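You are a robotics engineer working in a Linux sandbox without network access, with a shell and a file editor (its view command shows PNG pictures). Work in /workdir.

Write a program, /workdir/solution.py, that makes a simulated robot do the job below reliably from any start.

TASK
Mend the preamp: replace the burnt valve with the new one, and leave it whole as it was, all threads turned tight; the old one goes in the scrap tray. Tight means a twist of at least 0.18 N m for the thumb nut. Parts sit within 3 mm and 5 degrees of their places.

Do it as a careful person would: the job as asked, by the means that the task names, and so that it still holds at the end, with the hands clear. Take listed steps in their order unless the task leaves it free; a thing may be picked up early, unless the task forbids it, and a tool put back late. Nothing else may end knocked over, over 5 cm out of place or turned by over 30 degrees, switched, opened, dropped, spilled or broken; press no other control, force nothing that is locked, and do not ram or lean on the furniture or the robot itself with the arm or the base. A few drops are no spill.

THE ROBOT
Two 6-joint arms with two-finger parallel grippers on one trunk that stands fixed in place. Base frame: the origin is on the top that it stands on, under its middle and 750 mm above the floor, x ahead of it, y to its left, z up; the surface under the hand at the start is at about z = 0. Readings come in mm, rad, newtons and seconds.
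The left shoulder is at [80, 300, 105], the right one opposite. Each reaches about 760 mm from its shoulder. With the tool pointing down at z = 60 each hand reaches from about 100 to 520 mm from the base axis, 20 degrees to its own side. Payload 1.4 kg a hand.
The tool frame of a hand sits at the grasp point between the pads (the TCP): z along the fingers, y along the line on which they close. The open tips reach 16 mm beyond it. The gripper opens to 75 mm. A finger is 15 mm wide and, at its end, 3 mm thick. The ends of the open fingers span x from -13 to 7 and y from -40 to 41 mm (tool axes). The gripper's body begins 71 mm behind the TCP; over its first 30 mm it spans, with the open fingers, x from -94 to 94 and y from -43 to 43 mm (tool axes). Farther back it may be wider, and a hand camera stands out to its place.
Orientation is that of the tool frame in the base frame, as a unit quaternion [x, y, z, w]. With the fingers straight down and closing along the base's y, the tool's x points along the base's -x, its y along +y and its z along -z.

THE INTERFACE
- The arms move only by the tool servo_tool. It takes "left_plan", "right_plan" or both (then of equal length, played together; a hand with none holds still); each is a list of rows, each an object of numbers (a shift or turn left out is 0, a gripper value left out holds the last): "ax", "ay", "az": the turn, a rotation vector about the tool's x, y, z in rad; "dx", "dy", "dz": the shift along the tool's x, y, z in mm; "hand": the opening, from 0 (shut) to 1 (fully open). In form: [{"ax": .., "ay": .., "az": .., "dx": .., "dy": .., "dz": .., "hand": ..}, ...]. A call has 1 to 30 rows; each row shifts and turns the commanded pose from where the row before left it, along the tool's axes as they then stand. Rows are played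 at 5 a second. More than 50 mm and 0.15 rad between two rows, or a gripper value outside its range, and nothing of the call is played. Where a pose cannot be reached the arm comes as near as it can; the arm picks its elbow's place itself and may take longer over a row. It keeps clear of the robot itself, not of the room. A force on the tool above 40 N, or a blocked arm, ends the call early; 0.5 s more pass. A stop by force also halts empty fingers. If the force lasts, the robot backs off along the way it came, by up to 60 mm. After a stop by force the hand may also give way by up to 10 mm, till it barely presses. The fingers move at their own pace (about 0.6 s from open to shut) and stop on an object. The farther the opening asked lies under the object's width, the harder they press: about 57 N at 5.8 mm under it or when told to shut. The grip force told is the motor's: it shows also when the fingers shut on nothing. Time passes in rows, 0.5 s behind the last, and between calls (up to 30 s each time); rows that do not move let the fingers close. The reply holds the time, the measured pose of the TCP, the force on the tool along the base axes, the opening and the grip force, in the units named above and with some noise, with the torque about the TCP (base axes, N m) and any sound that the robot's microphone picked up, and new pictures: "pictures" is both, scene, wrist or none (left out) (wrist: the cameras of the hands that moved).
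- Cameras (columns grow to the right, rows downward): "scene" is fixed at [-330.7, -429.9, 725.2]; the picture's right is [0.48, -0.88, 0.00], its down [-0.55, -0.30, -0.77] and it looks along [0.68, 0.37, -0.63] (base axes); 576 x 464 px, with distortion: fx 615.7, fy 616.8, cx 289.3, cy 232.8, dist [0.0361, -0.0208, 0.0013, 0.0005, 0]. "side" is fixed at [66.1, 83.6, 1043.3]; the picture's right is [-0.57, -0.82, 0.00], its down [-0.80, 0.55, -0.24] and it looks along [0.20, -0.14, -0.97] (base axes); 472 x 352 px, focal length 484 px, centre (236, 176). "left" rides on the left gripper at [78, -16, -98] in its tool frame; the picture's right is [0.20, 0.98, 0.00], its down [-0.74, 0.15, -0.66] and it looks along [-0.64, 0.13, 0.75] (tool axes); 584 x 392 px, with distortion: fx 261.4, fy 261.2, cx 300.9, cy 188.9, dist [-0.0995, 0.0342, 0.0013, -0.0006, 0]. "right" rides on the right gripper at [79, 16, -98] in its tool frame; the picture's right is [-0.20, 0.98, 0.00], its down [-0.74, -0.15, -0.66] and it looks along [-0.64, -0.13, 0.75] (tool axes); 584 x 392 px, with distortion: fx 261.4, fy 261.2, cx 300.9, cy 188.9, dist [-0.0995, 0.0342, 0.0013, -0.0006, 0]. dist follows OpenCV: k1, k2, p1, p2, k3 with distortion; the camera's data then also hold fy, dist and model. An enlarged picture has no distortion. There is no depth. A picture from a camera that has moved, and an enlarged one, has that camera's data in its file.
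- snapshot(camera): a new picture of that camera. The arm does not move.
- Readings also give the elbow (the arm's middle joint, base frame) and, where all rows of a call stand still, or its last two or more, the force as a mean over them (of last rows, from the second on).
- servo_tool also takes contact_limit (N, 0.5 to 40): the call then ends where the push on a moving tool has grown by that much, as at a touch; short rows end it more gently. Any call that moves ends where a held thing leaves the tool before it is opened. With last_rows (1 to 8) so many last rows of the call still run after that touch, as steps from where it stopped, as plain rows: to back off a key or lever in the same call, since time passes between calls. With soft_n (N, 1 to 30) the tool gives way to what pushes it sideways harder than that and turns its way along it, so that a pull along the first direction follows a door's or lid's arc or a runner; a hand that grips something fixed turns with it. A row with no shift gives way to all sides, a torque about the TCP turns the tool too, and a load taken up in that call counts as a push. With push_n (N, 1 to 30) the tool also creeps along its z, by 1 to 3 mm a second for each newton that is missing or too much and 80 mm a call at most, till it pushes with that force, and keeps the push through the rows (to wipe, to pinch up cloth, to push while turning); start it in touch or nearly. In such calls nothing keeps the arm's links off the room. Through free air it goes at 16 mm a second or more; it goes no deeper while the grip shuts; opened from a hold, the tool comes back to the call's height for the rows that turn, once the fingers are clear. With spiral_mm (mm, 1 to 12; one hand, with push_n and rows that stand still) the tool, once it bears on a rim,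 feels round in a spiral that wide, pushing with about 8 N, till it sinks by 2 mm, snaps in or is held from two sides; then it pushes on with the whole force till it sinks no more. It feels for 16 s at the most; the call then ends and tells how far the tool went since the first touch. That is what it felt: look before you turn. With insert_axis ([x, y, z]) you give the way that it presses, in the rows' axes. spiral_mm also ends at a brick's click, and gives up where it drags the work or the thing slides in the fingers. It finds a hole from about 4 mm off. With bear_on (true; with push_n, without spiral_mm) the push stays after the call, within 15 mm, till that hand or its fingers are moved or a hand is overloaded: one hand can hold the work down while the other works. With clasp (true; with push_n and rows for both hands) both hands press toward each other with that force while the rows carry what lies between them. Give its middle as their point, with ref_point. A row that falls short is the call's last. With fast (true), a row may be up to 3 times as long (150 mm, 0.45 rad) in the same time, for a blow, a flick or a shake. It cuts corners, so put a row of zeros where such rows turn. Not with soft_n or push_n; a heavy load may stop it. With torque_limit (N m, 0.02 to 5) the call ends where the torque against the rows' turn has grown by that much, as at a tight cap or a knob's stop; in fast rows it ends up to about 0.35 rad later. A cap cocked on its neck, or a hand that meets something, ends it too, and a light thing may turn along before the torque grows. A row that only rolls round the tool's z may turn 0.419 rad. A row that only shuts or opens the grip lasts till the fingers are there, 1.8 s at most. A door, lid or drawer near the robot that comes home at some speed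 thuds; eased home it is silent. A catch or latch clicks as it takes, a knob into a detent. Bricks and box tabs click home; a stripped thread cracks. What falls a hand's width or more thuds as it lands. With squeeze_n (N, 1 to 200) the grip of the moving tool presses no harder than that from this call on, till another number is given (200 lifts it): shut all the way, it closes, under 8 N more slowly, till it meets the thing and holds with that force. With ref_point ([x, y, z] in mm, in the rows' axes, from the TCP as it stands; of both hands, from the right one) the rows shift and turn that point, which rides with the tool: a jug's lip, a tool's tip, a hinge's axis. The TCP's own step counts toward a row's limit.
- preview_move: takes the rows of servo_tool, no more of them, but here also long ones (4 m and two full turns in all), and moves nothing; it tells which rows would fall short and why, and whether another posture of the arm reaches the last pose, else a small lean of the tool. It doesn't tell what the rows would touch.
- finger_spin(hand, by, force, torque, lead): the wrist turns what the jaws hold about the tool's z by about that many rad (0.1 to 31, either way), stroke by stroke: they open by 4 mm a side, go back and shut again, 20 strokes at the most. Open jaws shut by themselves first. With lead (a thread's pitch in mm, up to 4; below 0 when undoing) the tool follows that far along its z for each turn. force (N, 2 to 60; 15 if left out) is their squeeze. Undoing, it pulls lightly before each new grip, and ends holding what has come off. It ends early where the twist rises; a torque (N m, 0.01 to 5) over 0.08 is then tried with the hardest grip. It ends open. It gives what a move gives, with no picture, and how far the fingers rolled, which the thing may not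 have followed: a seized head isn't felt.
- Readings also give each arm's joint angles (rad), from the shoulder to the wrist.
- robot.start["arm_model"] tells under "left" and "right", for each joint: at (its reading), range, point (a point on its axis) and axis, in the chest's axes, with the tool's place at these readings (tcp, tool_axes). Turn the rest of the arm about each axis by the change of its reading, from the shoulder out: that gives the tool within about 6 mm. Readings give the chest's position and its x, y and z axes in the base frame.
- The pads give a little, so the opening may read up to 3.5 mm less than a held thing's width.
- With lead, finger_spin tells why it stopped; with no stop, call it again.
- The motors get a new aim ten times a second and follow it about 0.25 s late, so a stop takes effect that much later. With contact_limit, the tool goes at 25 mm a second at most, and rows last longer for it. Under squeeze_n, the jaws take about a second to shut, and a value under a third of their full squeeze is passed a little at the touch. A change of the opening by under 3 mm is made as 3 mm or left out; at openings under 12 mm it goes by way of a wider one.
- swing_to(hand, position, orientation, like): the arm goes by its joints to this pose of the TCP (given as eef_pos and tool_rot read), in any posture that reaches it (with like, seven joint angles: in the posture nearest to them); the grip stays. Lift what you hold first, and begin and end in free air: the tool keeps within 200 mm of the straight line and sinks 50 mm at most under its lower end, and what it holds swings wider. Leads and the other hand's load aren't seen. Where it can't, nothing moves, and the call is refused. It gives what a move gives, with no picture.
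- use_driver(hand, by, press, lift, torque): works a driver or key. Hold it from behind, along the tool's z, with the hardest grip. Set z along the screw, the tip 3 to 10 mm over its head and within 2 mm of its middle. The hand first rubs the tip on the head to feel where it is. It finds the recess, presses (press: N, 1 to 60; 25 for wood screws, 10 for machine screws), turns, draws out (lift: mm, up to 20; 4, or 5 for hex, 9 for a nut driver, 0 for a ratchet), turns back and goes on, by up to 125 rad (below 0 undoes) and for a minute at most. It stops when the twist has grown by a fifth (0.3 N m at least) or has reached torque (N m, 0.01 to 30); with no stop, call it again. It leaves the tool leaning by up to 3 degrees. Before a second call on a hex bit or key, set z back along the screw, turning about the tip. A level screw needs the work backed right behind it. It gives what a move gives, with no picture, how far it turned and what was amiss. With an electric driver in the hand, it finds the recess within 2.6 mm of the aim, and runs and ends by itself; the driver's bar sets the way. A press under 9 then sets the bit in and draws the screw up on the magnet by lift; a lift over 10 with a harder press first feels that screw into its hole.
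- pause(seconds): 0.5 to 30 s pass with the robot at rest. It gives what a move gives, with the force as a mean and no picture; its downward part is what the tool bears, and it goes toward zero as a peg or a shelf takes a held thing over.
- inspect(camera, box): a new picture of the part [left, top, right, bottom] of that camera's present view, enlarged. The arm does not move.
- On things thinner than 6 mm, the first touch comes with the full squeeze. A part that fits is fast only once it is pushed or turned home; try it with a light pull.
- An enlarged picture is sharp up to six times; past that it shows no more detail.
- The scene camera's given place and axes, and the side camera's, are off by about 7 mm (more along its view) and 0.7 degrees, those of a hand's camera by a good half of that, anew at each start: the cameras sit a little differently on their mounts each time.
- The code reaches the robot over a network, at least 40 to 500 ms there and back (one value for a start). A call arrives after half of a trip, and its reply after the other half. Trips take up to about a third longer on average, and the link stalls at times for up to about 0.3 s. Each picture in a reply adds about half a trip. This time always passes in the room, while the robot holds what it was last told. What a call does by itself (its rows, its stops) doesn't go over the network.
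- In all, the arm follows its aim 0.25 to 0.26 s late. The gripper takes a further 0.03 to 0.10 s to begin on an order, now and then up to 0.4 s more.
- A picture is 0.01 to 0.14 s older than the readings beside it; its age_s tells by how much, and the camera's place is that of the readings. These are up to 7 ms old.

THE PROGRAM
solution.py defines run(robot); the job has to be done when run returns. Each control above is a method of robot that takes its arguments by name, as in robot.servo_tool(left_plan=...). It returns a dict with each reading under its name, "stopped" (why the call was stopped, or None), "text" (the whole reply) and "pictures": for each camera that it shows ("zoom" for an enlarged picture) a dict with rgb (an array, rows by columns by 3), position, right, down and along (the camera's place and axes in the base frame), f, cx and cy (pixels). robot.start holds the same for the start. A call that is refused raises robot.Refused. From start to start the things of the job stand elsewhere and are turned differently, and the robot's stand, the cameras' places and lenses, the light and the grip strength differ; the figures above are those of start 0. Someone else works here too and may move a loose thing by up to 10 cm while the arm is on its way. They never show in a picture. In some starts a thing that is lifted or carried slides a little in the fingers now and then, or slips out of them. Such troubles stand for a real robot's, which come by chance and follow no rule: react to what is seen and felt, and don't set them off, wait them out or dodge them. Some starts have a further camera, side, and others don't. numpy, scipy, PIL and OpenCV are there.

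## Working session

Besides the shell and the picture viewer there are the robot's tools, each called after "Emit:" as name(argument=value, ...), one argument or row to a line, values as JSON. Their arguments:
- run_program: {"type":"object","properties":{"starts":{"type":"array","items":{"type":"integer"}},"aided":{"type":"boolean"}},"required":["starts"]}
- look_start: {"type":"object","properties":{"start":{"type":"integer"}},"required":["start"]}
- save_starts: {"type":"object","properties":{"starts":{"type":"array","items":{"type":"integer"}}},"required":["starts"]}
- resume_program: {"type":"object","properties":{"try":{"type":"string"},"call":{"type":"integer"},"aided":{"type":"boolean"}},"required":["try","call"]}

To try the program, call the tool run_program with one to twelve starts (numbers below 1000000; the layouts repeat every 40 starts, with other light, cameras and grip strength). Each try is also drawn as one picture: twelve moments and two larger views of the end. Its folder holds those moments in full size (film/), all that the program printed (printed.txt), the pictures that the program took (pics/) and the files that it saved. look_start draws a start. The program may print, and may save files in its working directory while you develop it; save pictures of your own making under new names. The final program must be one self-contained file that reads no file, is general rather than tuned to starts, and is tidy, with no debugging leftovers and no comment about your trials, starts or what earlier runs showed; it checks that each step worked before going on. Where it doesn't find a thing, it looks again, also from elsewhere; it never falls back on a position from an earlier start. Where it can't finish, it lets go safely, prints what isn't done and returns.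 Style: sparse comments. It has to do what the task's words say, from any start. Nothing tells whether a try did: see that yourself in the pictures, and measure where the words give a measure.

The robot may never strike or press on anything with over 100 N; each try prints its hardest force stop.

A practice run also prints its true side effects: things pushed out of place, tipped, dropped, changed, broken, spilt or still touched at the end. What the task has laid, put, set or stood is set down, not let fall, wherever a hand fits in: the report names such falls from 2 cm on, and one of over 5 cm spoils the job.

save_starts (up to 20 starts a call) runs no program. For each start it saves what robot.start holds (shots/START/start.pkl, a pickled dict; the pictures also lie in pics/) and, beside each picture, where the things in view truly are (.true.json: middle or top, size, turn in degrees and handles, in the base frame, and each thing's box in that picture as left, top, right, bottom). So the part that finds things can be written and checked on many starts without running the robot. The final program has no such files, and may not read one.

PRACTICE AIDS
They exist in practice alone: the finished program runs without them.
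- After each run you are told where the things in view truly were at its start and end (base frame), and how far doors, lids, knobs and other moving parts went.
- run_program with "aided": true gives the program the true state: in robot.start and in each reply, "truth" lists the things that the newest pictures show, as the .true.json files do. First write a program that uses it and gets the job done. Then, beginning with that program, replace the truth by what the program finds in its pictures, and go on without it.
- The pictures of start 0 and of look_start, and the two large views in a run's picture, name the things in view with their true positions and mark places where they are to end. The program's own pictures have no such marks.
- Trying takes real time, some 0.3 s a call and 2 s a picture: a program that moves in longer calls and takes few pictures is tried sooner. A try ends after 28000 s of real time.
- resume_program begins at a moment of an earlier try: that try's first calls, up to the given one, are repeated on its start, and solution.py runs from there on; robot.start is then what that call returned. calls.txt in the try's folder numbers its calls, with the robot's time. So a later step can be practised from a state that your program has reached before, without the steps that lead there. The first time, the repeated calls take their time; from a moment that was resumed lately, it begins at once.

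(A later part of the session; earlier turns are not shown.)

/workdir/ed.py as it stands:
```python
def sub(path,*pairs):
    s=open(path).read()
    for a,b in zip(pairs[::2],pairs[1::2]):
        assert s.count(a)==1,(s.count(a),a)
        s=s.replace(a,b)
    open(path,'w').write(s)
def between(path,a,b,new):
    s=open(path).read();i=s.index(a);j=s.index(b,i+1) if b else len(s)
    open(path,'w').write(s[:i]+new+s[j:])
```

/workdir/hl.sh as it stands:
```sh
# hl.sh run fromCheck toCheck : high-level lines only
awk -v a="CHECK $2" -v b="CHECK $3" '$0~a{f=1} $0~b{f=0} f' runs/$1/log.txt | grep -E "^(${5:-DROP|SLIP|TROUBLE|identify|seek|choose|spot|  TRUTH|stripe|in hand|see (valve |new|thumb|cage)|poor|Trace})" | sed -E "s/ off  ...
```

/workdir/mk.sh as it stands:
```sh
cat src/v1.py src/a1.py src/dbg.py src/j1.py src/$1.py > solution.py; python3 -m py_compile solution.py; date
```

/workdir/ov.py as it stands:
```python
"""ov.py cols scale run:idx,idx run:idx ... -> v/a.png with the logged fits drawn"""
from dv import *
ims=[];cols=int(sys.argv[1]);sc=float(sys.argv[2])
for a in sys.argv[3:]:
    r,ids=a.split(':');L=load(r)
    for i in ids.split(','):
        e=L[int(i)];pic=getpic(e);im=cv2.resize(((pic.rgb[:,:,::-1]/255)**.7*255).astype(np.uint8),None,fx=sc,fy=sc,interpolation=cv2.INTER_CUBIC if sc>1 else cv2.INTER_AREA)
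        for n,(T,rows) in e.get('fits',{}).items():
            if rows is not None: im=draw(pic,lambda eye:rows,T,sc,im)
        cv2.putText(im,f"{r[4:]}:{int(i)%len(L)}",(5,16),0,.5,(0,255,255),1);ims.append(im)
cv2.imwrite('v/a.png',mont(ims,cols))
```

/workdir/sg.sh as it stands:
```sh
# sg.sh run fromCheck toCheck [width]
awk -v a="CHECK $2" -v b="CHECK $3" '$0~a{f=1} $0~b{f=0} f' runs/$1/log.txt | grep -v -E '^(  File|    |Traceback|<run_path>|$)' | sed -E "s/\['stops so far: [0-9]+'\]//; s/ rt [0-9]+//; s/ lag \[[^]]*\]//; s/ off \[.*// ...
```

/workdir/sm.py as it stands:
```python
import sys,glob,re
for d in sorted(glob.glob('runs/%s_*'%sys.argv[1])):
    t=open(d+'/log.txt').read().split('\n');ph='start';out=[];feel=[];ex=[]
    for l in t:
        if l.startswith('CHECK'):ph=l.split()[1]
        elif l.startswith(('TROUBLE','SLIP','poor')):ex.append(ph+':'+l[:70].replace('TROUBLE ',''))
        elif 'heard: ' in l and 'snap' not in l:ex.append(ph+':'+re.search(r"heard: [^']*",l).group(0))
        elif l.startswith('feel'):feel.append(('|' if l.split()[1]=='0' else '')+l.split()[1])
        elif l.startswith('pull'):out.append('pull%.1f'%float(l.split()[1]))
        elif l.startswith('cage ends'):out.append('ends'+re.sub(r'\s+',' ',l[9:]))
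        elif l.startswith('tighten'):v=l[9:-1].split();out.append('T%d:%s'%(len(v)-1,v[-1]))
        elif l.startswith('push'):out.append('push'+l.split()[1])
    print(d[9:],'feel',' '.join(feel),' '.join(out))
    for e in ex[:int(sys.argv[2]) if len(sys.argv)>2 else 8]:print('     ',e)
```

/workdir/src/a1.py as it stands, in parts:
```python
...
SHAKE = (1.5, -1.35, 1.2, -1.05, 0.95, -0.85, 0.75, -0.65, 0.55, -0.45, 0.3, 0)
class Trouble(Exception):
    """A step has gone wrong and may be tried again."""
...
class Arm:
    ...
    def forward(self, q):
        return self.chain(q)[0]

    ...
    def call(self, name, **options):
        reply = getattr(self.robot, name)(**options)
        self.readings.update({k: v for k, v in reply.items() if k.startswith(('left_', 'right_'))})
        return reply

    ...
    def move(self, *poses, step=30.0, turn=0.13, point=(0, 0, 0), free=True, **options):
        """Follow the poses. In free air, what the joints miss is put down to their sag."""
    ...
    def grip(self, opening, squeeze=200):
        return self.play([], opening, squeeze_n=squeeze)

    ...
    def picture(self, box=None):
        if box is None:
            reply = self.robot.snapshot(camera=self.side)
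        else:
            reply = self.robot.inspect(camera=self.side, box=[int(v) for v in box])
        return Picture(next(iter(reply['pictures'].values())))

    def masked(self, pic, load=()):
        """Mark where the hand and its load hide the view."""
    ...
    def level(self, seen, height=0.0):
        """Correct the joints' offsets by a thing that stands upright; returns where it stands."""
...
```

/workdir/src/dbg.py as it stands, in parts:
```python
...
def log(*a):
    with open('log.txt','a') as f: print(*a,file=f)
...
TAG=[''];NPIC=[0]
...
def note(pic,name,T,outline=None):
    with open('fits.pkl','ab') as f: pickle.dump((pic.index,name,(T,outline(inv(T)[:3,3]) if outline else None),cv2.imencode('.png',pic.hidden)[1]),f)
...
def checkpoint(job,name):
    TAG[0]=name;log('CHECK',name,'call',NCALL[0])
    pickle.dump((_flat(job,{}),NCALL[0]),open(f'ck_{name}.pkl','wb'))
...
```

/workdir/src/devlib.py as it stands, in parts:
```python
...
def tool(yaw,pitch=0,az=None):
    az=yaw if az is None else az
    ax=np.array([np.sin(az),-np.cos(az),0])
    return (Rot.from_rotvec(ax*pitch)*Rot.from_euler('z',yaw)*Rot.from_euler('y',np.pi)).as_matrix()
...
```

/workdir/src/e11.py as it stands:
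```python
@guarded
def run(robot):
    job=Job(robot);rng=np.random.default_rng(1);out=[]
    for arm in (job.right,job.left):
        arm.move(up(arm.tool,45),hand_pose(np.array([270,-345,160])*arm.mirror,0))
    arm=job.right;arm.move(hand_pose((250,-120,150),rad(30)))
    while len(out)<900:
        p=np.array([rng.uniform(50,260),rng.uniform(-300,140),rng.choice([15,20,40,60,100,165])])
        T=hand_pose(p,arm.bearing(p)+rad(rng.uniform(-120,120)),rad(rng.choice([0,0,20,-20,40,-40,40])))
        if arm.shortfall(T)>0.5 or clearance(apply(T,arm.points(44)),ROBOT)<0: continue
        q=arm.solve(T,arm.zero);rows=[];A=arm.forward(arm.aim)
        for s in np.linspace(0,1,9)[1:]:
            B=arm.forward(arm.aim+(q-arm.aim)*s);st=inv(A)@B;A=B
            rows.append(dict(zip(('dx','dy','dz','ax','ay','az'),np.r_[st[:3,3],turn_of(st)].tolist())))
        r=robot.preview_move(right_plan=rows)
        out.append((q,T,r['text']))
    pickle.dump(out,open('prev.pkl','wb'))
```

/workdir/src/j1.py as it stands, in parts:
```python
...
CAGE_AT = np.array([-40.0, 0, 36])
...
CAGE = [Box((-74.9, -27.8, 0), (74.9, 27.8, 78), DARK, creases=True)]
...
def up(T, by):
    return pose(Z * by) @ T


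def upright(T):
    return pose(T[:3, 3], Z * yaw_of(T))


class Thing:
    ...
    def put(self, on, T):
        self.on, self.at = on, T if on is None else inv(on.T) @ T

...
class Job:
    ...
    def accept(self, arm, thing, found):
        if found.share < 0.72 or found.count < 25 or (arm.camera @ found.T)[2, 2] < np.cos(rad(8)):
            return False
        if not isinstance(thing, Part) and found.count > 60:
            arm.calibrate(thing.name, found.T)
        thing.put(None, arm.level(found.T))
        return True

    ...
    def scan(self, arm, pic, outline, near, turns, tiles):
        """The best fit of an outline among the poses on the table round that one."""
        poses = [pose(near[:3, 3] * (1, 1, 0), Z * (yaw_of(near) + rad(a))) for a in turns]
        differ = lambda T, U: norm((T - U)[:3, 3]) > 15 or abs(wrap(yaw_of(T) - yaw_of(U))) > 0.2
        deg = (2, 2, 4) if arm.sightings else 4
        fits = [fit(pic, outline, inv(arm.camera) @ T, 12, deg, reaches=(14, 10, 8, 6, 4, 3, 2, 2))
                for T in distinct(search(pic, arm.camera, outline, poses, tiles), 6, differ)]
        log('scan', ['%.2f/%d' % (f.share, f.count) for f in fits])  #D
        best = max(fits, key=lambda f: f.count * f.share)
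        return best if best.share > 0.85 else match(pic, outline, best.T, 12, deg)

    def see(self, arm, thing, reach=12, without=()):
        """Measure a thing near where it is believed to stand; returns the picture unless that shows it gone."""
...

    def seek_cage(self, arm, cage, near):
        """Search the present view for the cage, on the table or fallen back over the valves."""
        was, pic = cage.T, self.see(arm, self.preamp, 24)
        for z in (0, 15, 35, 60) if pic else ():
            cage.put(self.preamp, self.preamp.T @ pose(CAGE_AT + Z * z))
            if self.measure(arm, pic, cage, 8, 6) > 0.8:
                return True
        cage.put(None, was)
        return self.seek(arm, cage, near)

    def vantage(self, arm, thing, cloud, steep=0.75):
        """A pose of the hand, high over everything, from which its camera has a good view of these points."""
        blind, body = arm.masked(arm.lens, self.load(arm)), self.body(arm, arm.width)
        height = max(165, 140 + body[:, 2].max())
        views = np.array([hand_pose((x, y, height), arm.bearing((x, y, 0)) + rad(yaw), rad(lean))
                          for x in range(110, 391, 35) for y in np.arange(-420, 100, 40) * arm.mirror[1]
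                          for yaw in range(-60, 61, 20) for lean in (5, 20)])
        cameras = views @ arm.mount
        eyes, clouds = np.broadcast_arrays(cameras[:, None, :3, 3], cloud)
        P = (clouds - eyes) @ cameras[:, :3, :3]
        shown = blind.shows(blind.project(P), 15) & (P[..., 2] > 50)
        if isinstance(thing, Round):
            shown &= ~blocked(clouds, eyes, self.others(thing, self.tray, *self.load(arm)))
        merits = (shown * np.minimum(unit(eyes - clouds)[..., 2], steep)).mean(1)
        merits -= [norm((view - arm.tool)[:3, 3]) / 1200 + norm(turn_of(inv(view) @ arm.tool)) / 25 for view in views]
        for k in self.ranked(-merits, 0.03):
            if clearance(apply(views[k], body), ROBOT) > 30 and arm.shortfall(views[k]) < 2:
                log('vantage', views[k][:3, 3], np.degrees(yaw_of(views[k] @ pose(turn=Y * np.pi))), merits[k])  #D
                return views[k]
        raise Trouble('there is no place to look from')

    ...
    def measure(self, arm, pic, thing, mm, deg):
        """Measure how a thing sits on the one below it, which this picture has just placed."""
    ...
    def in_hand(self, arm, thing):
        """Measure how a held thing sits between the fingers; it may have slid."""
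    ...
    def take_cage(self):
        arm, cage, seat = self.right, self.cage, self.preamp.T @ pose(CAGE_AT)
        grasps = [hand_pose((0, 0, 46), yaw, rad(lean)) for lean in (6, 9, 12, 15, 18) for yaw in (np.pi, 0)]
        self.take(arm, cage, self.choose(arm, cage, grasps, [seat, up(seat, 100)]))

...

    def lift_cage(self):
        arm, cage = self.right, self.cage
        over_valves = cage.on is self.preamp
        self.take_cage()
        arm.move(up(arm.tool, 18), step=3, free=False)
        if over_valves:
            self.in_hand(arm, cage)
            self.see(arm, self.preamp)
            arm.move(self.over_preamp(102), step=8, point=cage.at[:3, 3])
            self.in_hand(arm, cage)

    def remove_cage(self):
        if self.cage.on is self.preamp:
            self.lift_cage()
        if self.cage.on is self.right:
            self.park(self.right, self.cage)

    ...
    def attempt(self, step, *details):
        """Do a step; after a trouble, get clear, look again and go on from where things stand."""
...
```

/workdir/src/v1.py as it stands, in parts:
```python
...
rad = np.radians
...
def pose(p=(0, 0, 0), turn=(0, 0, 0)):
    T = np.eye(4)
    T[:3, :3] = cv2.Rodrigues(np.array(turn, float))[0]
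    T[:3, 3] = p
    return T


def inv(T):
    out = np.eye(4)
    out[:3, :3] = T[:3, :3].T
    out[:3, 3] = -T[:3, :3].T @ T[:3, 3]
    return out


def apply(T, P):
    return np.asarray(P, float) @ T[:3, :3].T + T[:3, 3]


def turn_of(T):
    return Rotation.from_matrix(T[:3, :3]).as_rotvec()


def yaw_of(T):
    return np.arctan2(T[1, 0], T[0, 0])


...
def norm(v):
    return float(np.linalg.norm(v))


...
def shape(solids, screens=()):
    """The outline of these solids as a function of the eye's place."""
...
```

Emit:
run_program(
  starts=[5,8,109,112,104,105,106,110],
  aided=true,
)

```text
start 5: the program ran to its end; ended at 435 s after 184 calls; force stops 0; side effects: none; picture: runs/023_start5/film.png
truly, at the start (base frame, mm): preamp middle [227.0, -157.0, 64.0], turned -87.0 degrees; valve cage middle [225.0, -117.0, 75.0], turned -87.0 degrees; valve middle [285.0, 207.0, 42.0], turned -66.0 degrees; thumb nut middle [222.0, -56.0, 121.0], turned -87.0 degrees; thumb nut middle [228.0, -178.0, 121.0], turned -87.0 degrees; scrap tray inside top [300.0, -368.0, 4.0], turned -90.0 degrees; green plug middle [452.0, 309.0, 7.0], turned -90.0 degrees; red lead middle [334.0, 329.0, 4.0]; green plug middle [452.0, 349.0, 7.0], turned -90.0 degrees; blue lead middle [334.0, 389.0, 4.0]; valve holder middle [285.0, 207.0, 10.0], turned -66.0 degrees; red plug middle [242.0, 309.0, 7.0], turned -90.0 degrees; green lead middle [545.0, 329.0, 4.0]; red plug middle [242.0, 349.0, 7.0], turned -90.0 degrees; blue plug middle [242.0, 369.0, 7.0], turned -90.0 degrees; yellow lead middle [334.0, 449.0, 4.0]
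truly, at the end (base frame, mm): preamp middle [227.0, -157.0, 64.0], turned -87.0 degrees; valve cage middle [226.0, -118.0, 78.0], turned -87.0 degrees; valve middle [224.0, -91.0, 73.0], turned -87.0 degrees; valve middle [285.0, 207.0, 42.0], turned -66.0 degrees; thumb nut middle [187.0, 48.0, 8.0], turned 23.0 degrees; thumb nut middle [98.0, -121.0, 8.0], turned -115.0 degrees; burnt valve middle [227.0, -143.0, 73.0], turned -87.0 degrees; scrap tray inside top [300.0, -368.0, 4.0], turned -90.0 degrees; red plug middle [242.0, 349.0, 7.0], turned -90.0 degrees; blue plug middle [242.0, 369.0, 7.0], turned -90.0 degrees; scrap tray middle [300.0, -368.0, 15.0], turned -90.0 degrees; red plug middle [242.0, 309.0, 7.0], turned -90.0 degrees; blue plug middle [242.0, 409.0, 7.0], turned -90.0 degrees; red lead middle [334.0, 329.0, 4.0]; blue lead middle [334.0, 389.0, 4.0]; yellow lead middle [334.0, 449.0, 4.0]
Stopped, because the preamp cannot be found. Not done: putting the burnt valve in the tray; plugging in the new valve; putting the cage back; tightening the second nut; tightening the first nut.

start 8: the program ran to its end; ended at 861 s after 468 calls; force stops 0; side effects: none; picture: runs/023_start8/film.png
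truly, at the start (base frame, mm): preamp middle [275.0, -154.0, 64.0], turned -88.0 degrees; valve cage middle [274.0, -114.0, 75.0], turned -88.0 degrees; valve middle [273.0, -88.0, 73.0], turned -88.0 degrees; valve middle [301.0, 227.0, 42.0], turned -95.0 degrees; thumb nut middle [272.0, -53.0, 121.0], turned -88.0 degrees; thumb nut middle [276.0, -175.0, 121.0], turned -88.0 degrees; burnt valve middle [274.0, -140.0, 73.0], turned -88.0 degrees; scrap tray inside top [300.0, -368.0, 4.0], turned -90.0 degrees; green plug middle [452.0, 309.0, 7.0], turned -90.0 degrees; red lead middle [334.0, 329.0, 4.0]; green plug middle [452.0, 349.0, 7.0], turned -90.0 degrees; valve holder middle [301.0, 227.0, 10.0], turned -95.0 degrees; blue lead middle [334.0, 389.0, 4.0]; scrap tray middle [300.0, -368.0, 15.0], turned -90.0 degrees; red plug middle [242.0, 309.0, 7.0], turned -90.0 degrees; red plug middle [242.0, 349.0, 7.0], turned -90.0 degrees
truly, at the end (base frame, mm): preamp middle [275.0, -154.0, 64.0], turned -88.0 degrees; valve cage middle [274.0, -114.0, 75.0], turned -88.0 degrees; valve middle [273.0, -88.0, 73.0], turned -88.0 degrees; valve middle [274.0, -140.0, 73.0], turned -88.0 degrees; thumb nut middle [272.0, -53.0, 121.0], turned -91.0 degrees; thumb nut middle [275.0, -175.0, 121.0], turned -84.0 degrees; burnt valve middle [303.0, -368.0, 19.0], turned 75.0 degrees; scrap tray inside top [300.0, -368.0, 4.0], turned -90.0 degrees; red plug middle [242.0, 349.0, 7.0], turned -90.0 degrees; blue plug middle [242.0, 369.0, 7.0], turned -90.0 degrees; red plug middle [242.0, 309.0, 7.0], turned -90.0 degrees; scrap tray middle [300.0, -368.0, 15.0], turned -90.0 degrees; blue plug middle [242.0, 409.0, 7.0], turned -90.0 degrees; red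 lead middle [334.0, 329.0, 4.0]; yellow plug middle [242.0, 429.0, 7.0], turned -90.0 degrees; blue lead middle [334.0, 389.0, 4.0]
The preamp is mended.

start 109: the program ran to its end; ended at 884 s after 459 calls; force stops 0; side effects: none; picture: runs/023_start109/film.png
truly, at the start (base frame, mm): preamp middle [245.0, -141.0, 64.0], turned -90.0 degrees; valve cage middle [245.0, -101.0, 75.0], turned -90.0 degrees; valve middle [245.0, -75.0, 73.0], turned -90.0 degrees; valve middle [302.0, 208.0, 42.0], turned -76.0 degrees; thumb nut middle [245.0, -40.0, 121.0], turned -90.0 degrees; thumb nut middle [245.0, -162.0, 121.0], turned -90.0 degrees; burnt valve middle [245.0, -127.0, 73.0], turned -90.0 degrees; scrap tray inside top [317.0, -372.0, 4.0], turned -85.0 degrees; green plug middle [452.0, 309.0, 7.0], turned -90.0 degrees; red lead middle [334.0, 329.0, 4.0]; green plug middle [452.0, 349.0, 7.0], turned -90.0 degrees; blue lead middle [334.0, 389.0, 4.0]; scrap tray middle [317.0, -372.0, 15.0], turned -85.0 degrees; valve holder middle [302.0, 208.0, 10.0], turned -76.0 degrees; red plug middle [242.0, 309.0, 7.0], turned -90.0 degrees; green lead middle [545.0, 329.0, 4.0]
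truly, at the end (base frame, mm): preamp middle [245.0, -141.0, 64.0], turned -90.0 degrees; valve cage middle [245.0, -101.0, 75.0], turned -90.0 degrees; valve middle [245.0, -75.0, 73.0], turned -90.0 degrees; valve middle [245.0, -127.0, 73.0], turned -90.0 degrees; thumb nut middle [245.0, -40.0, 121.0], turned -86.0 degrees; thumb nut middle [244.0, -162.0, 121.0], turned -77.0 degrees; burnt valve middle [319.0, -370.0, 19.0], turned 80.0 degrees; scrap tray inside top [317.0, -372.0, 4.0], turned -85.0 degrees; red plug middle [242.0, 349.0, 7.0], turned -90.0 degrees; red plug middle [242.0, 309.0, 7.0], turned -90.0 degrees; blue plug middle [242.0, 369.0, 7.0], turned -90.0 degrees; scrap tray middle [317.0, -372.0, 15.0], turned -85.0 degrees; red lead middle [334.0, 329.0, 4.0]; blue plug middle [242.0, 409.0, 7.0], turned -90.0 degrees; blue lead middle [334.0, 389.0, 4.0]; yellow plug middle [242.0, 429.0, 7.0], turned -90.0 degrees
The preamp is mended.

start 112: the program ran to its end; ended at 820 s after 433 calls; force stops 0; side effects: none; picture: runs/023_start112/film.png
truly, at the start (base frame, mm): preamp middle [303.0, -150.0, 64.0], turned -94.0 degrees; valve cage middle [306.0, -110.0, 75.0], turned -94.0 degrees; valve middle [308.0, -84.0, 73.0], turned -94.0 degrees; valve middle [273.0, 217.0, 42.0], turned -91.0 degrees; thumb nut middle [311.0, -49.0, 121.0], turned -94.0 degrees; thumb nut middle [302.0, -171.0, 121.0], turned -94.0 degrees; burnt valve middle [304.0, -136.0, 73.0], turned -94.0 degrees; scrap tray inside top [304.0, -375.0, 4.0], turned -90.0 degrees; green plug middle [452.0, 309.0, 7.0], turned -90.0 degrees; red lead middle [334.0, 329.0, 4.0]; green plug middle [452.0, 349.0, 7.0], turned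 -90.0 degrees; blue lead middle [334.0, 389.0, 4.0]; scrap tray middle [304.0, -375.0, 15.0], turned -90.0 degrees; valve holder middle [273.0, 217.0, 10.0], turned -91.0 degrees; red plug middle [242.0, 309.0, 7.0], turned -90.0 degrees; red plug middle [242.0, 349.0, 7.0], turned -90.0 degrees
truly, at the end (base frame, mm): preamp middle [303.0, -150.0, 64.0], turned -94.0 degrees; valve cage middle [307.0, -111.0, 75.0], turned -94.0 degrees; valve middle [308.0, -84.0, 73.0], turned -94.0 degrees; valve middle [304.0, -136.0, 73.0], turned -95.0 degrees; thumb nut middle [311.0, -49.0, 121.0], turned -46.0 degrees; thumb nut middle [302.0, -171.0, 121.0], turned -106.0 degrees; burnt valve middle [312.0, -376.0, 19.0], turned 75.0 degrees; scrap tray inside top [303.0, -375.0, 4.0], turned -90.0 degrees; red plug middle [242.0, 349.0, 7.0], turned -90.0 degrees; blue plug middle [242.0, 369.0, 7.0], turned -90.0 degrees; red plug middle [242.0, 309.0, 7.0], turned -90.0 degrees; scrap tray middle [303.0, -375.0, 15.0], turned -90.0 degrees; blue plug middle [242.0, 409.0, 7.0], turned -90.0 degrees; red lead middle [334.0, 329.0, 4.0]; yellow plug middle [242.0, 429.0, 7.0], turned -90.0 degrees; blue lead middle [334.0, 389.0, 4.0]
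The preamp is mended.

start 104: the program ran to its end; ended at 945 s after 463 calls; force stops 0; side effects: none; picture: runs/023_start104/film.png
truly, at the start (base frame, mm): preamp middle [247.0, -145.0, 64.0], turned -97.0 degrees; valve cage middle [252.0, -106.0, 75.0], turned -97.0 degrees; valve middle [255.0, -80.0, 73.0], turned -97.0 degrees; valve middle [287.0, 193.0, 42.0], turned -62.0 degrees; thumb nut middle [259.0, -45.0, 121.0], turned -97.0 degrees; thumb nut middle [244.0, -166.0, 121.0], turned -97.0 degrees; burnt valve middle [248.0, -131.0, 73.0], turned -97.0 degrees; scrap tray inside top [310.0, -376.0, 4.0], turned -92.0 degrees; green plug middle [452.0, 309.0, 7.0], turned -90.0 degrees; red lead middle [334.0, 329.0, 4.0]; green plug middle [452.0, 349.0, 7.0], turned -90.0 degrees; blue lead middle [334.0, 389.0, 4.0]; scrap tray middle [310.0, -376.0, 15.0], turned -92.0 degrees; valve holder middle [287.0, 193.0, 10.0], turned -62.0 degrees; red plug middle [242.0, 309.0, 7.0], turned -90.0 degrees; red plug middle [242.0, 349.0, 7.0], turned -90.0 degrees
truly, at the end (base frame, mm): preamp middle [247.0, -145.0, 64.0], turned -97.0 degrees; valve cage middle [252.0, -106.0, 75.0], turned -97.0 degrees; valve middle [255.0, -80.0, 73.0], turned -97.0 degrees; valve middle [248.0, -131.0, 73.0], turned -97.0 degrees; thumb nut middle [259.0, -45.0, 121.0], turned -86.0 degrees; thumb nut middle [244.0, -166.0, 121.0], turned -82.0 degrees; burnt valve middle [310.0, -376.0, 19.0], turned 73.0 degrees; scrap tray inside top [310.0, -376.0, 4.0], turned -92.0 degrees; red plug middle [242.0, 349.0, 7.0], turned -90.0 degrees; blue plug middle [242.0, 369.0, 7.0], turned -90.0 degrees; red plug middle [242.0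, 309.0, 7.0], turned -90.0 degrees; scrap tray middle [310.0, -376.0, 15.0], turned -92.0 degrees; blue plug middle [242.0, 409.0, 7.0], turned -90.0 degrees; red lead middle [334.0, 329.0, 4.0]; yellow plug middle [242.0, 429.0, 7.0], turned -90.0 degrees; blue lead middle [334.0, 389.0, 4.0]
The preamp is mended.

start 105: the program ran to its end; ended at 890 s after 443 calls; force stops 0; side effects: none; picture: runs/023_start105/film.png
truly, at the start (base frame, mm): preamp middle [273.0, -152.0, 64.0], turned -97.0 degrees; valve cage middle [278.0, -112.0, 75.0], turned -97.0 degrees; valve middle [281.0, -87.0, 73.0], turned -97.0 degrees; valve middle [315.0, 187.0, 42.0], turned -95.0 degrees; thumb nut middle [286.0, -52.0, 121.0], turned -97.0 degrees; thumb nut middle [271.0, -173.0, 121.0], turned -97.0 degrees; burnt valve middle [275.0, -138.0, 73.0], turned -97.0 degrees; scrap tray inside top [272.0, -375.0, 4.0], turned -92.0 degrees; green plug middle [452.0, 309.0, 7.0], turned -90.0 degrees; red lead middle [334.0, 329.0, 4.0]; green plug middle [452.0, 349.0, 7.0], turned -90.0 degrees; blue lead middle [334.0, 389.0, 4.0]; valve holder middle [315.0, 187.0, 10.0], turned -95.0 degrees; red plug middle [242.0, 309.0, 7.0], turned -90.0 degrees; green lead middle [545.0, 329.0, 4.0]; scrap tray middle [272.0, -375.0, 15.0], turned -92.0 degrees
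truly, at the end (base frame, mm): preamp middle [273.0, -152.0, 64.0], turned -97.0 degrees; valve cage middle [279.0, -112.0, 75.0], turned -97.0 degrees; valve middle [281.0, -87.0, 73.0], turned -97.0 degrees; valve middle [275.0, -138.0, 73.0], turned -97.0 degrees; thumb nut middle [286.0, -52.0, 121.0], turned -93.0 degrees; thumb nut middle [271.0, -173.0, 121.0], turned -109.0 degrees; burnt valve middle [276.0, -373.0, 19.0], turned 72.0 degrees; scrap tray inside top [272.0, -375.0, 4.0], turned -92.0 degrees; red plug middle [242.0, 349.0, 7.0], turned -90.0 degrees; blue plug middle [242.0, 369.0, 7.0], turned -90.0 degrees; red plug middle [242.0, 309.0, 7.0], turned -90.0 degrees; scrap tray middle [272.0, -375.0, 15.0], turned -92.0 degrees; red lead middle [334.0, 329.0, 4.0]; blue plug middle [242.0, 409.0, 7.0], turned -90.0 degrees; blue lead middle [334.0, 389.0, 4.0]; yellow plug middle [242.0, 429.0, 7.0], turned -90.0 degrees
The preamp is mended.

start 106: the program ran to its end; ended at 1190 s after 500 calls; force stops 0; side effects: none; picture: runs/023_start106/film.png
truly, at the start (base frame, mm): preamp middle [303.0, -149.0, 64.0], turned -99.0 degrees; valve cage middle [309.0, -109.0, 75.0], turned -99.0 degrees; valve middle [313.0, -84.0, 73.0], turned -99.0 degrees; valve middle [299.0, 186.0, 42.0], turned -88.0 degrees; thumb nut middle [318.0, -49.0, 121.0], turned -99.0 degrees; thumb nut middle [299.0, -170.0, 121.0], turned -99.0 degrees; burnt valve middle [305.0, -135.0, 73.0], turned -99.0 degrees; scrap tray inside top [300.0, -368.0, 4.0], turned -90.0 degrees; green plug middle [452.0, 309.0, 7.0], turned -90.0 degrees; red lead middle [334.0, 329.0, 4.0]; green plug middle [452.0, 349.0, 7.0], turned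 -90.0 degrees; blue lead middle [334.0, 389.0, 4.0]; scrap tray middle [300.0, -368.0, 15.0], turned -90.0 degrees; valve holder middle [299.0, 186.0, 10.0], turned -88.0 degrees; red plug middle [242.0, 309.0, 7.0], turned -90.0 degrees; green lead middle [545.0, 329.0, 4.0]
truly, at the end (base frame, mm): preamp middle [303.0, -149.0, 64.0], turned -99.0 degrees; valve cage middle [310.0, -109.0, 75.0], turned -99.0 degrees; valve middle [313.0, -84.0, 73.0], turned -99.0 degrees; valve middle [305.0, -135.0, 73.0], turned -99.0 degrees; thumb nut middle [318.0, -49.0, 121.0], turned -96.0 degrees; thumb nut middle [299.0, -170.0, 121.0], turned -95.0 degrees; burnt valve middle [302.0, -368.0, 19.0], turned 74.0 degrees; scrap tray inside top [300.0, -368.0, 4.0], turned -90.0 degrees; red plug middle [242.0, 349.0, 7.0], turned -90.0 degrees; blue plug middle [242.0, 369.0, 7.0], turned -90.0 degrees; scrap tray middle [300.0, -368.0, 15.0], turned -90.0 degrees; red plug middle [242.0, 309.0, 7.0], turned -90.0 degrees; blue plug middle [242.0, 409.0, 7.0], turned -90.0 degrees; red lead middle [334.0, 329.0, 4.0]; blue lead middle [334.0, 389.0, 4.0]; yellow plug middle [242.0, 429.0, 7.0], turned -90.0 degrees
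The preamp is mended.

start 110: the program ran to its end; ended at 959 s after 457 calls; force stops 0; side effects: none; picture: runs/023_start110/film.png
truly, at the start (base frame, mm): preamp middle [289.0, -138.0, 64.0], turned -102.0 degrees; valve cage middle [298.0, -99.0, 75.0], turned -102.0 degrees; valve middle [303.0, -74.0, 73.0], turned -102.0 degrees; valve middle [283.0, 193.0, 42.0], turned -64.0 degrees; thumb nut middle [310.0, -39.0, 121.0], turned -102.0 degrees; thumb nut middle [285.0, -159.0, 121.0], turned -102.0 degrees; burnt valve middle [292.0, -125.0, 73.0], turned -102.0 degrees; scrap tray inside top [316.0, -365.0, 4.0], turned -92.0 degrees; green plug middle [452.0, 309.0, 7.0], turned -90.0 degrees; red lead middle [334.0, 329.0, 4.0]; green plug middle [452.0, 349.0, 7.0], turned -90.0 degrees; scrap tray middle [316.0, -365.0, 15.0], turned -92.0 degrees; blue lead middle [334.0, 389.0, 4.0]; red plug middle [242.0, 309.0, 7.0], turned -90.0 degrees; valve holder middle [283.0, 193.0, 10.0], turned -64.0 degrees; green lead middle [545.0, 329.0, 4.0]
truly, at the end (base frame, mm): preamp middle [289.0, -138.0, 64.0], turned -102.0 degrees; valve cage middle [298.0, -98.0, 75.0], turned -102.0 degrees; valve middle [303.0, -74.0, 73.0], turned -102.0 degrees; valve middle [292.0, -124.0, 73.0], turned -101.0 degrees; thumb nut middle [310.0, -39.0, 121.0], turned 107.0 degrees; thumb nut middle [285.0, -159.0, 121.0], turned -95.0 degrees; burnt valve middle [323.0, -365.0, 19.0], turned 73.0 degrees; scrap tray inside top [316.0, -365.0, 4.0], turned -92.0 degrees; red plug middle [242.0, 349.0, 7.0], turned -90.0 degrees; blue plug middle [242.0, 369.0, 7.0], turned -90.0 degrees; red plug middle [242.0, 309.0, 7.0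], turned -90.0 degrees; blue plug middle [242.0, 409.0, 7.0], turned -90.0 degrees; scrap tray middle [316.0, -365.0, 15.0], turned -92.0 degrees; yellow plug middle [242.0, 429.0, 7.0], turned -90.0 degrees; red lead middle [334.0, 329.0, 4.0]; blue lead middle [334.0, 389.0, 4.0]
The preamp is mended.
```

```bash
cd /workdir; python3 sm.py 023 10; sh hl.sh 023_start5 nut1 laid 160 "DROP|SLIP|TROUBLE|identify|seek|choose|spot|  TRUTH|stripe|in hand|see |poor|Trace|measure|vantage" | head -70
```

```text
start104 feel |0 |0 2 3.5 |0 2 |0 2 ends [0.53 0.4 ] pull0.3 T10:0.47 pull0.4 T4:0.51
      open:heard: pop
start105 feel |0 |0 |0 2 |0 2 ends [0.17 0.15] pull0.7 T11:0.36 pull0.3 T5:0.45
      open:heard: pop
start106 feel |0 |0 |0 2 3.5 5 |0 2 3.5 |0 2 3.5 5 |0 ends [0.92 0.57] pull0.7 T11:0.46 pull0.4 T6:0.48
      open:heard: pop
      plugged:Trouble('a thing slipped out of the fingers')
      plugged:SLIP cage [180.8   40.42 112.04]
start109 feel |0 |0 |0 2 3.5 5 |0 |0 ends [0.51 0.45] pull-0.1 T5:0.38 pull0.3 T3:0.34
      open:heard: pop
start110 feel |0 |0 |0 |0 2 ends [0.16 0.06] pull0.5 T6:0.46 pull0.4 T5:0.53
      open:heard: pop
      plugged:poor 0.30 24
start112 feel |0 |0 |0 2 |0 2 3.5 ends [0.29 0.2 ] pull0.7 T4:0.34 pull0.4 T4:0.34
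      open:heard: pop
start5 feel  
      cage:Trouble('a thing slipped out of the fingers')
      cage:SLIP cage [ 217.33 -121.8   115.82]
      cage:poor 0.46 86
      open:poor 0.40 122
      open:poor 0.55 67
      open:Trouble('the preamp is not where it was')
      open:poor 0.53 65
      open:Trouble('the preamp is not where it was')
start8 feel |0 |0 |0 2 3.5 |0 ends [0.31 0.34] pull0.3 T10:0.44 pull0.9 T11:0.4
      open:heard: pop
see preamp right 14 0.88 416 [ 221.37 -159.4 -0. ] -87.07
see preamp right 15 0.89 366 [ 220.78 -159.51 0. ] -87.04
measure thumb nut 15 0.95 62 [-101.3 0.2 114.96] [-0.05 -0.23 -0. ]
see preamp right 16 0.87 316 [ 222.02 -159.22 0. ] -86.92
measure thumb nut 16 0.89 58 [-101.25 0.03 114.67] [ 0.1 -0.29 -0. ]
see preamp right 17 0.88 324 [ 222.06 -159.71 0. ] -87.02
measure thumb nut 17 0.94 61 [-101.22 0.04 116.7 ] [ 0.08 -0.34 -0. ]
see preamp right 18 0.87 319 [ 221.88 -159.65 -0. ] -86.91
measure thumb nut 18 1.00 65 [-101.29 0. 118.87] [ 0.11 -0.3 -0. ]
in hand thumb nut 19 10 0.97 38 [ 0.3 -0.28 18.76] axis [-0.43 -0.11]
spot thumb nut [180. 45.] 40.81068048694111 gap 32.102333122872054
in hand thumb nut 20 10 1.00 39 [ 0.37 -0.23 18.62] axis [-0.42 -0.16]
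see thumb nut right 21 0.88 56 [180.63 44.63 2.13] 40.88
choose 0 [0. 0. 0.]
see preamp right 22 0.99 179 [ 222.31 -160.16 -0. ] -87.21
see preamp right 23 1.00 132 [ 221. -160.07 -0. ] -87.08
in hand cage 24 10 1.00 70 [-0.37 0.34 45.45] axis [-6.02 0.04]
in hand cage 25 10 1.00 69 [-0.36 0.36 45.41] axis [-6.01 0.08]
see preamp right 26 1.00 43 [ 219.53 -162.67 0. ] -86.95
TROUBLE Trouble('a thing slipped out of the fingers')
SLIP cage [ 217.33 -121.8 115.82]
 TRUTH [('valve', [285, 207, 42], -66, 0), ('thumb nut', [187, 48, 8], 23, 0), ('thumb nut', [98, -121, 8], -115, 0), ]
vantage [ 215. -100. 165.] 12.196556546965045 0.6756678869073258
poor 0.46 86
see preamp right 27 0.46 86 [ 219.53 -162.67 0. ] -86.95
seek cage right 28 0.90 149 [ 238.15 -102.71 -0. ] -86.95377083047094
poor 0.40 122
see preamp right 29 0.81 257 [ 223.06 -159.67 -0. ] -86.97
see preamp right 31 0.74 223 [ 220.21 -159.55 0. ] -86.75
choose 0 [7.4 0. ]
poor 0.55 67
see preamp right 33 0.55 65 [ 220.21 -159.55 0. ] -86.75
TROUBLE Trouble('the preamp is not where it was')
 TRUTH [('valve', [224, -91, 73], -87, 0), ('valve', [285, 207, 42], -66, 0), ('thumb nut', [187, 48, 8], 23, 0), ('thumb nut', [98, -121, 8], -115, 0), ('burnt
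vantage [ 180. -100. 165.] 19.01094731967469 0.6323738047131685
seek preamp right 34 0.61 245 False False
vantage [ 110. -100. 165.] 15.950262472145663 0.623646859861478
seek preamp right 35 0.73 263 [ 222.71 -156.6 0. ] -87.05793068598021
choose 0 [7.4 0. ]
poor 0.53 65
see preamp right 36 0.53 65 [ 222.71 -156.6 0. ] -87.06
TROUBLE Trouble('the preamp is not where it was')
 TRUTH [('valve', [224, -91, 73], -87, 0), ('valve', [285, 207, 42], -66, 0), ('thumb nut', [187, 48, 8], 23, 0), ('thumb nut', [98, -121, 8], -115, 0), ('burnt
vantage [ 180. -100. 165.] 19.01094731967469 0.6396015757199446
seek preamp right 37 0.63 254 False False
vantage [ 110. -100. 165.] 15.950262472145663 0.6351364061984233
seek preamp right 38 0.68 243 False False
vantage [ 180. -100. 165.] 19.01094731967469 0.6496986565856232
seek preamp right 39 0.63 253 False False
vantage [ 215. -100. 165.] 32.19655654696504 0.6679279356050464
seek preamp right 40 0.34 114 False False
vantage [ 215. -100. 165.] -7.80344345303495 0.6488574309225751
seek preamp right 41 0.47 148 False False
vantage [ 110. -100. 165.] 15.950262472145663 0.5583710960409036
seek preamp right 42 0.69 242 False False
vantage [250. -20. 165.] 35.821280957271014 0.5551334463121194
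seek preamp right 43 0.34 95 False False
vantage [ 285. -180. 165.] 8.032821243537734 0.552091402031245
seek preamp right 44 0.68 92 False False
vantage [ 145. -180. 165.] -5.356305243282458 0.49573418243653566
seek preamp right 45 0.69 244 False False
```

View /workdir/runs/023_start5/film.png

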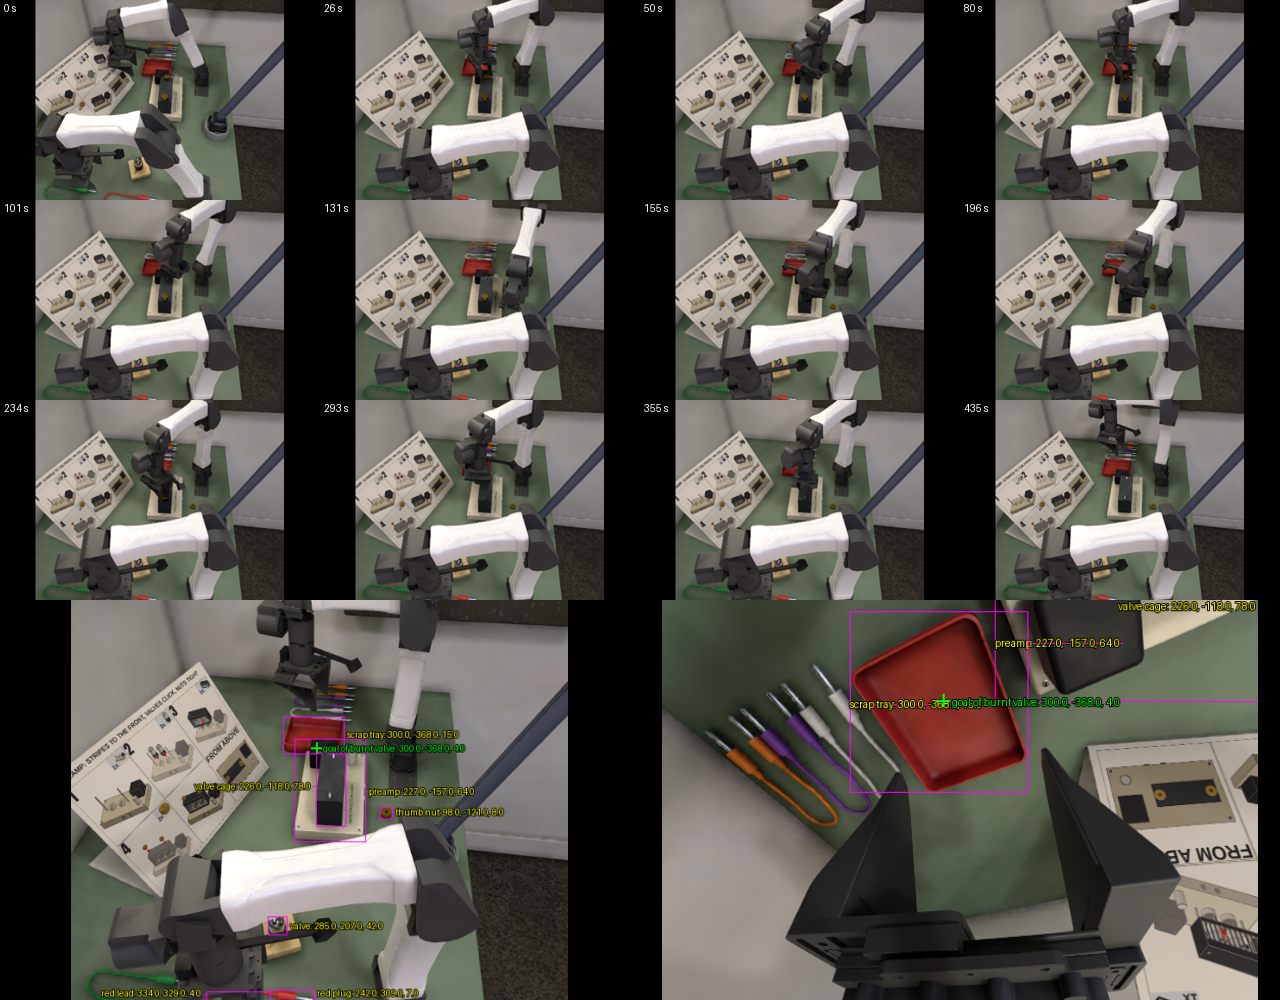

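```bash
cd /workdir; python3 ov.py 2 1.2 023_start5:26,27,28,29; sh sg.sh 023_start5 nut1 open 200 | tail -22 | cut -c1-220
```

```text
in hand cage 24 10 1.00 70 [-0.37 0.34 45.45] axis [-6.02 0.04]
 129 right=6 t 272.4 [ 219.3 -119.4 97.8] F [-0.3 -0.5 -2.4] T [ 0.02 -0.01 -0.04] w 55.6 33.7 
in hand cage 25 10 1.00 69 [-0.36 0.36 45.41] axis [-6.01 0.08]
see preamp right 26 1.00 43 [ 219.53 -162.67 0. ] -86.95 tool in it [-44.18 0.45 97.66]
 132 right=11 t 276.5 [ 217.5 -121. 161.2] F [0.2 1.1 1. ] T [-0.02 0.02 0. ] w 0.0 42.2 stopped in row 9 (right hand): the held thing left the tool; the commanded pose is now the measured one ['stopp
 133 secon=1 t 278.1 [ 217.9 -121.3 161.2] F [ 0.5 -0.5 -0.1] T [ 0.01 0. -0.01] w 0.0 41.9 
TROUBLE Trouble('a thing slipped out of the fingers')
SLIP cage [ 217.33 -121.8 115.82]
 134 right=1 t 278.9 [ 217.9 -121.3 161.2] F [ 0.9 -0.3 -0.2] T [0. 0.01 0. ] w 0.0 42.3 
 135 right=1 squee=200 t 280.0 [ 217.9 -121.3 161.2] F [-0.2 0.5 0. ] T [-0.02 -0.02 0.02] w 43.8 0.0 
 136 right=1 t 280.8 [ 218.1 -121.2 163.2] F [-0.4 -0.5 -1.5] T [0.01 0.01 0.01] w 43.8 0.0 
miss 1.0
 TRUTH [('preamp', [227.0, -157.0, 64.0], -87.0, 0), ('valve cage', [226.0, -118.0, 78.0], -87.0, 0), ('valve', [285.0, 207.0, 42.0], -66.0, 0), ('thumb nut', [187.0, 48.0, 8.0], 23.0, 0), ('thumb nut
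vantage [ 215. -100. 165.] 12.196556546965045 0.6756678869073258
travel right [ 215. -100. 165.] height 164 gap 26
 138 right=14 t 284.9 [ 214.9 -102.2 164.4] F [-0.2 0.4 -0.2] T [0.01 0.02 0.01] w 43.8 0.1 
miss 2.3
poor 0.46 86
scan ['0.45/85', '0.18/28']
see preamp right 27 0.46 86 [ 219.53 -162.67 0. ] -86.95 tool in it [-60.63 -1.36 164.4 ]
scan ['0.56/95', '0.57/94', '0.34/58', '0.32/54', '0.22/45', '0.42/56']
seek cage right 28 0.90 149 [ 238.15 -102.71 -0. ] -86.95377083047094
```

View /workdir/v/a.png

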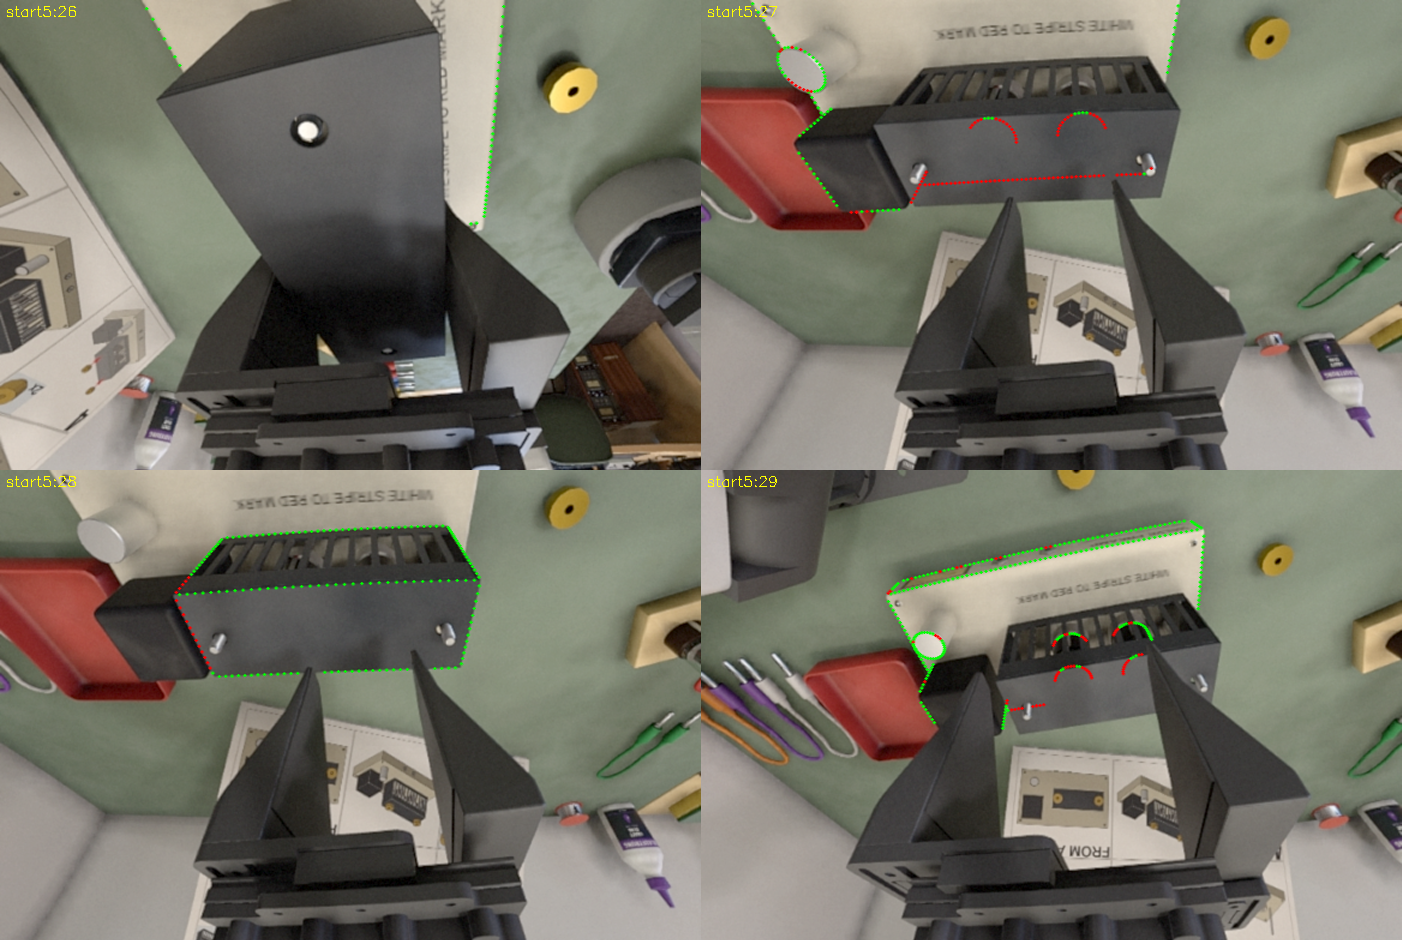

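```bash
cd /workdir; cat > edit8.py <<'E'
from ed import sub, between
J='src/j1.py'
sub(J,"""        \"\"\"The best fit of an outline among the poses on the table round that one.\"\"\"
        poses = [pose(near[:3, 3] * (1, 1, 0), Z * (yaw_of(near) + rad(a))) for a in turns]""",
"""        \"\"\"The best fit of an outline among the upright poses round that one, on its level.\"\"\"
        poses = [pose(near[:3, 3], Z * (yaw_of(near) + rad(a))) for a in turns]""")
between(J,"    def seek_cage(self","    def vantage(self",'''    def seek_cage(self, arm, cage, near):
        """Search the present view for the cage, on the table or fallen back on to the preamp."""
        pic, outline = arm.masked(arm.picture()), shape(CAGE)
        found = max((self.scan(arm, pic, outline, up(near, z), cage.turns, 3) for z in (0, 45, 100)),
                    key=lambda f: f.count * f.share)
        T = arm.camera @ found.T
        note(pic, cage.name, found.T, outline)  #D
        log('seek cage', pic.index, '%.2f' % found.share, found.count, T[:3, 3], np.degrees(turn_of(T)))  #D
        if apply(T, cage.points)[:, 2].max() < 93:
            return self.accept(arm, cage, found)
        if found.share < 0.72:
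            return False
        cage.put(self.preamp, T)
        pic = self.see(arm, self.preamp, 24, [cage])
        return bool(pic) and self.measure(arm, pic, cage, 8, 6) > 0.7

''')
between(J,"    def lift_cage(self","    def remove_cage(self",'''    def lift_cage(self):
        arm, cage = self.right, self.cage
        perched, above = cage.on is self.preamp, upright(up(cage.at, CAGE_AT[2] + 102 - cage.at[2, 3]))
        self.take_cage()
        arm.move(up(arm.tool, 18), step=3, free=False)
        if perched:
            self.in_hand(arm, cage)
            self.see(arm, self.preamp)
            arm.move(self.preamp.T @ above @ inv(cage.at), step=8, point=cage.at[:3, 3])
            self.in_hand(arm, cage)

''')
E
python3 edit8.py
cat >> src/dbg.py <<'E'
E
cat > src/drop.py <<'E'
LEFT=[None]
_play=Arm.play
def _dplay(self,aims,opening=None,**o):
    if LEFT[0] is None or not self.holds or not len(aims) or len(aims)==len(SHAKE): return _play(self,aims,opening,**o)
    qs=[self.aim]+list(aims);P=np.array([self.forward(q)[:3,3] for q in qs]);d=np.linalg.norm(np.diff(P,axis=0),axis=1);c=np.cumsum(d)
    if c[-1]<LEFT[0]:
        LEFT[0]-=c[-1];return _play(self,aims,opening,**o)
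    k=int(np.searchsorted(c,LEFT[0]));f=1-(c[k]-LEFT[0])/max(d[k],1e-6);LEFT[0]=None
    _play(self,list(aims[:k])+[qs[k]+f*(qs[k+1]-qs[k])],opening,**o)
    p=self.tool[:3,3].round();self.grip(min(75,self.width+12));self.holds=0;self.call('pause',seconds=1.5)
    log('DROP',TAG[0],p);DROPS.append(p)
    raise Trouble('let go on purpose')
DROPS=[]
Arm.play=_dplay
E
cat src/drop.py > src/e11.py; cat >> src/e11.py <<'E'
@guarded
def run(robot):
    rng=np.random.default_rng(int(robot.start['right_eef_pos'][0]*1000+robot.start['left_eef_pos'][2]*77))
    job=Job(robot)
    job.attempt(job.survey);job.attempt(job.remove_nut,0);job.attempt(job.remove_nut,1)
    out=[]
    try:
        for k in range(4):
            for step in (job.remove_cage,job.refit_cage):
                checkpoint(job,step.__name__+str(k))
                LEFT[0]=rng.uniform(15,380);out.append(int(LEFT[0]))
                job.attempt(step)
                LEFT[0]=None
    except Stuck as e: print('STUCK',e)
    print(out,len(DROPS))
E
sh mk.sh e7; python3 fake.py 0 | tail -2;  sh mk.sh e11; grep -n "def tru" -A3 src/dbg.py | head -5
```

```text
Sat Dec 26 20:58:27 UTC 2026
The preamp is mended.
cpu 21 s, robot 556 s
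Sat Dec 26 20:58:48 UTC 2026
32:def tru(arm,names=('thumb nut','valve cage','valve','burnt valve','preamp','valve holder','scrap tray'),camera='scene'):
33-    r=arm.robot.snapshot(camera=camera);NCALL[0]+=1
34-    log('  TRUTH',[(t['name'],t['centre'],t['yaw'],t['tilt']) for t in r.get('truth',[]) if t['name'] in names])
35-class _P(pickle.Pickler):
```

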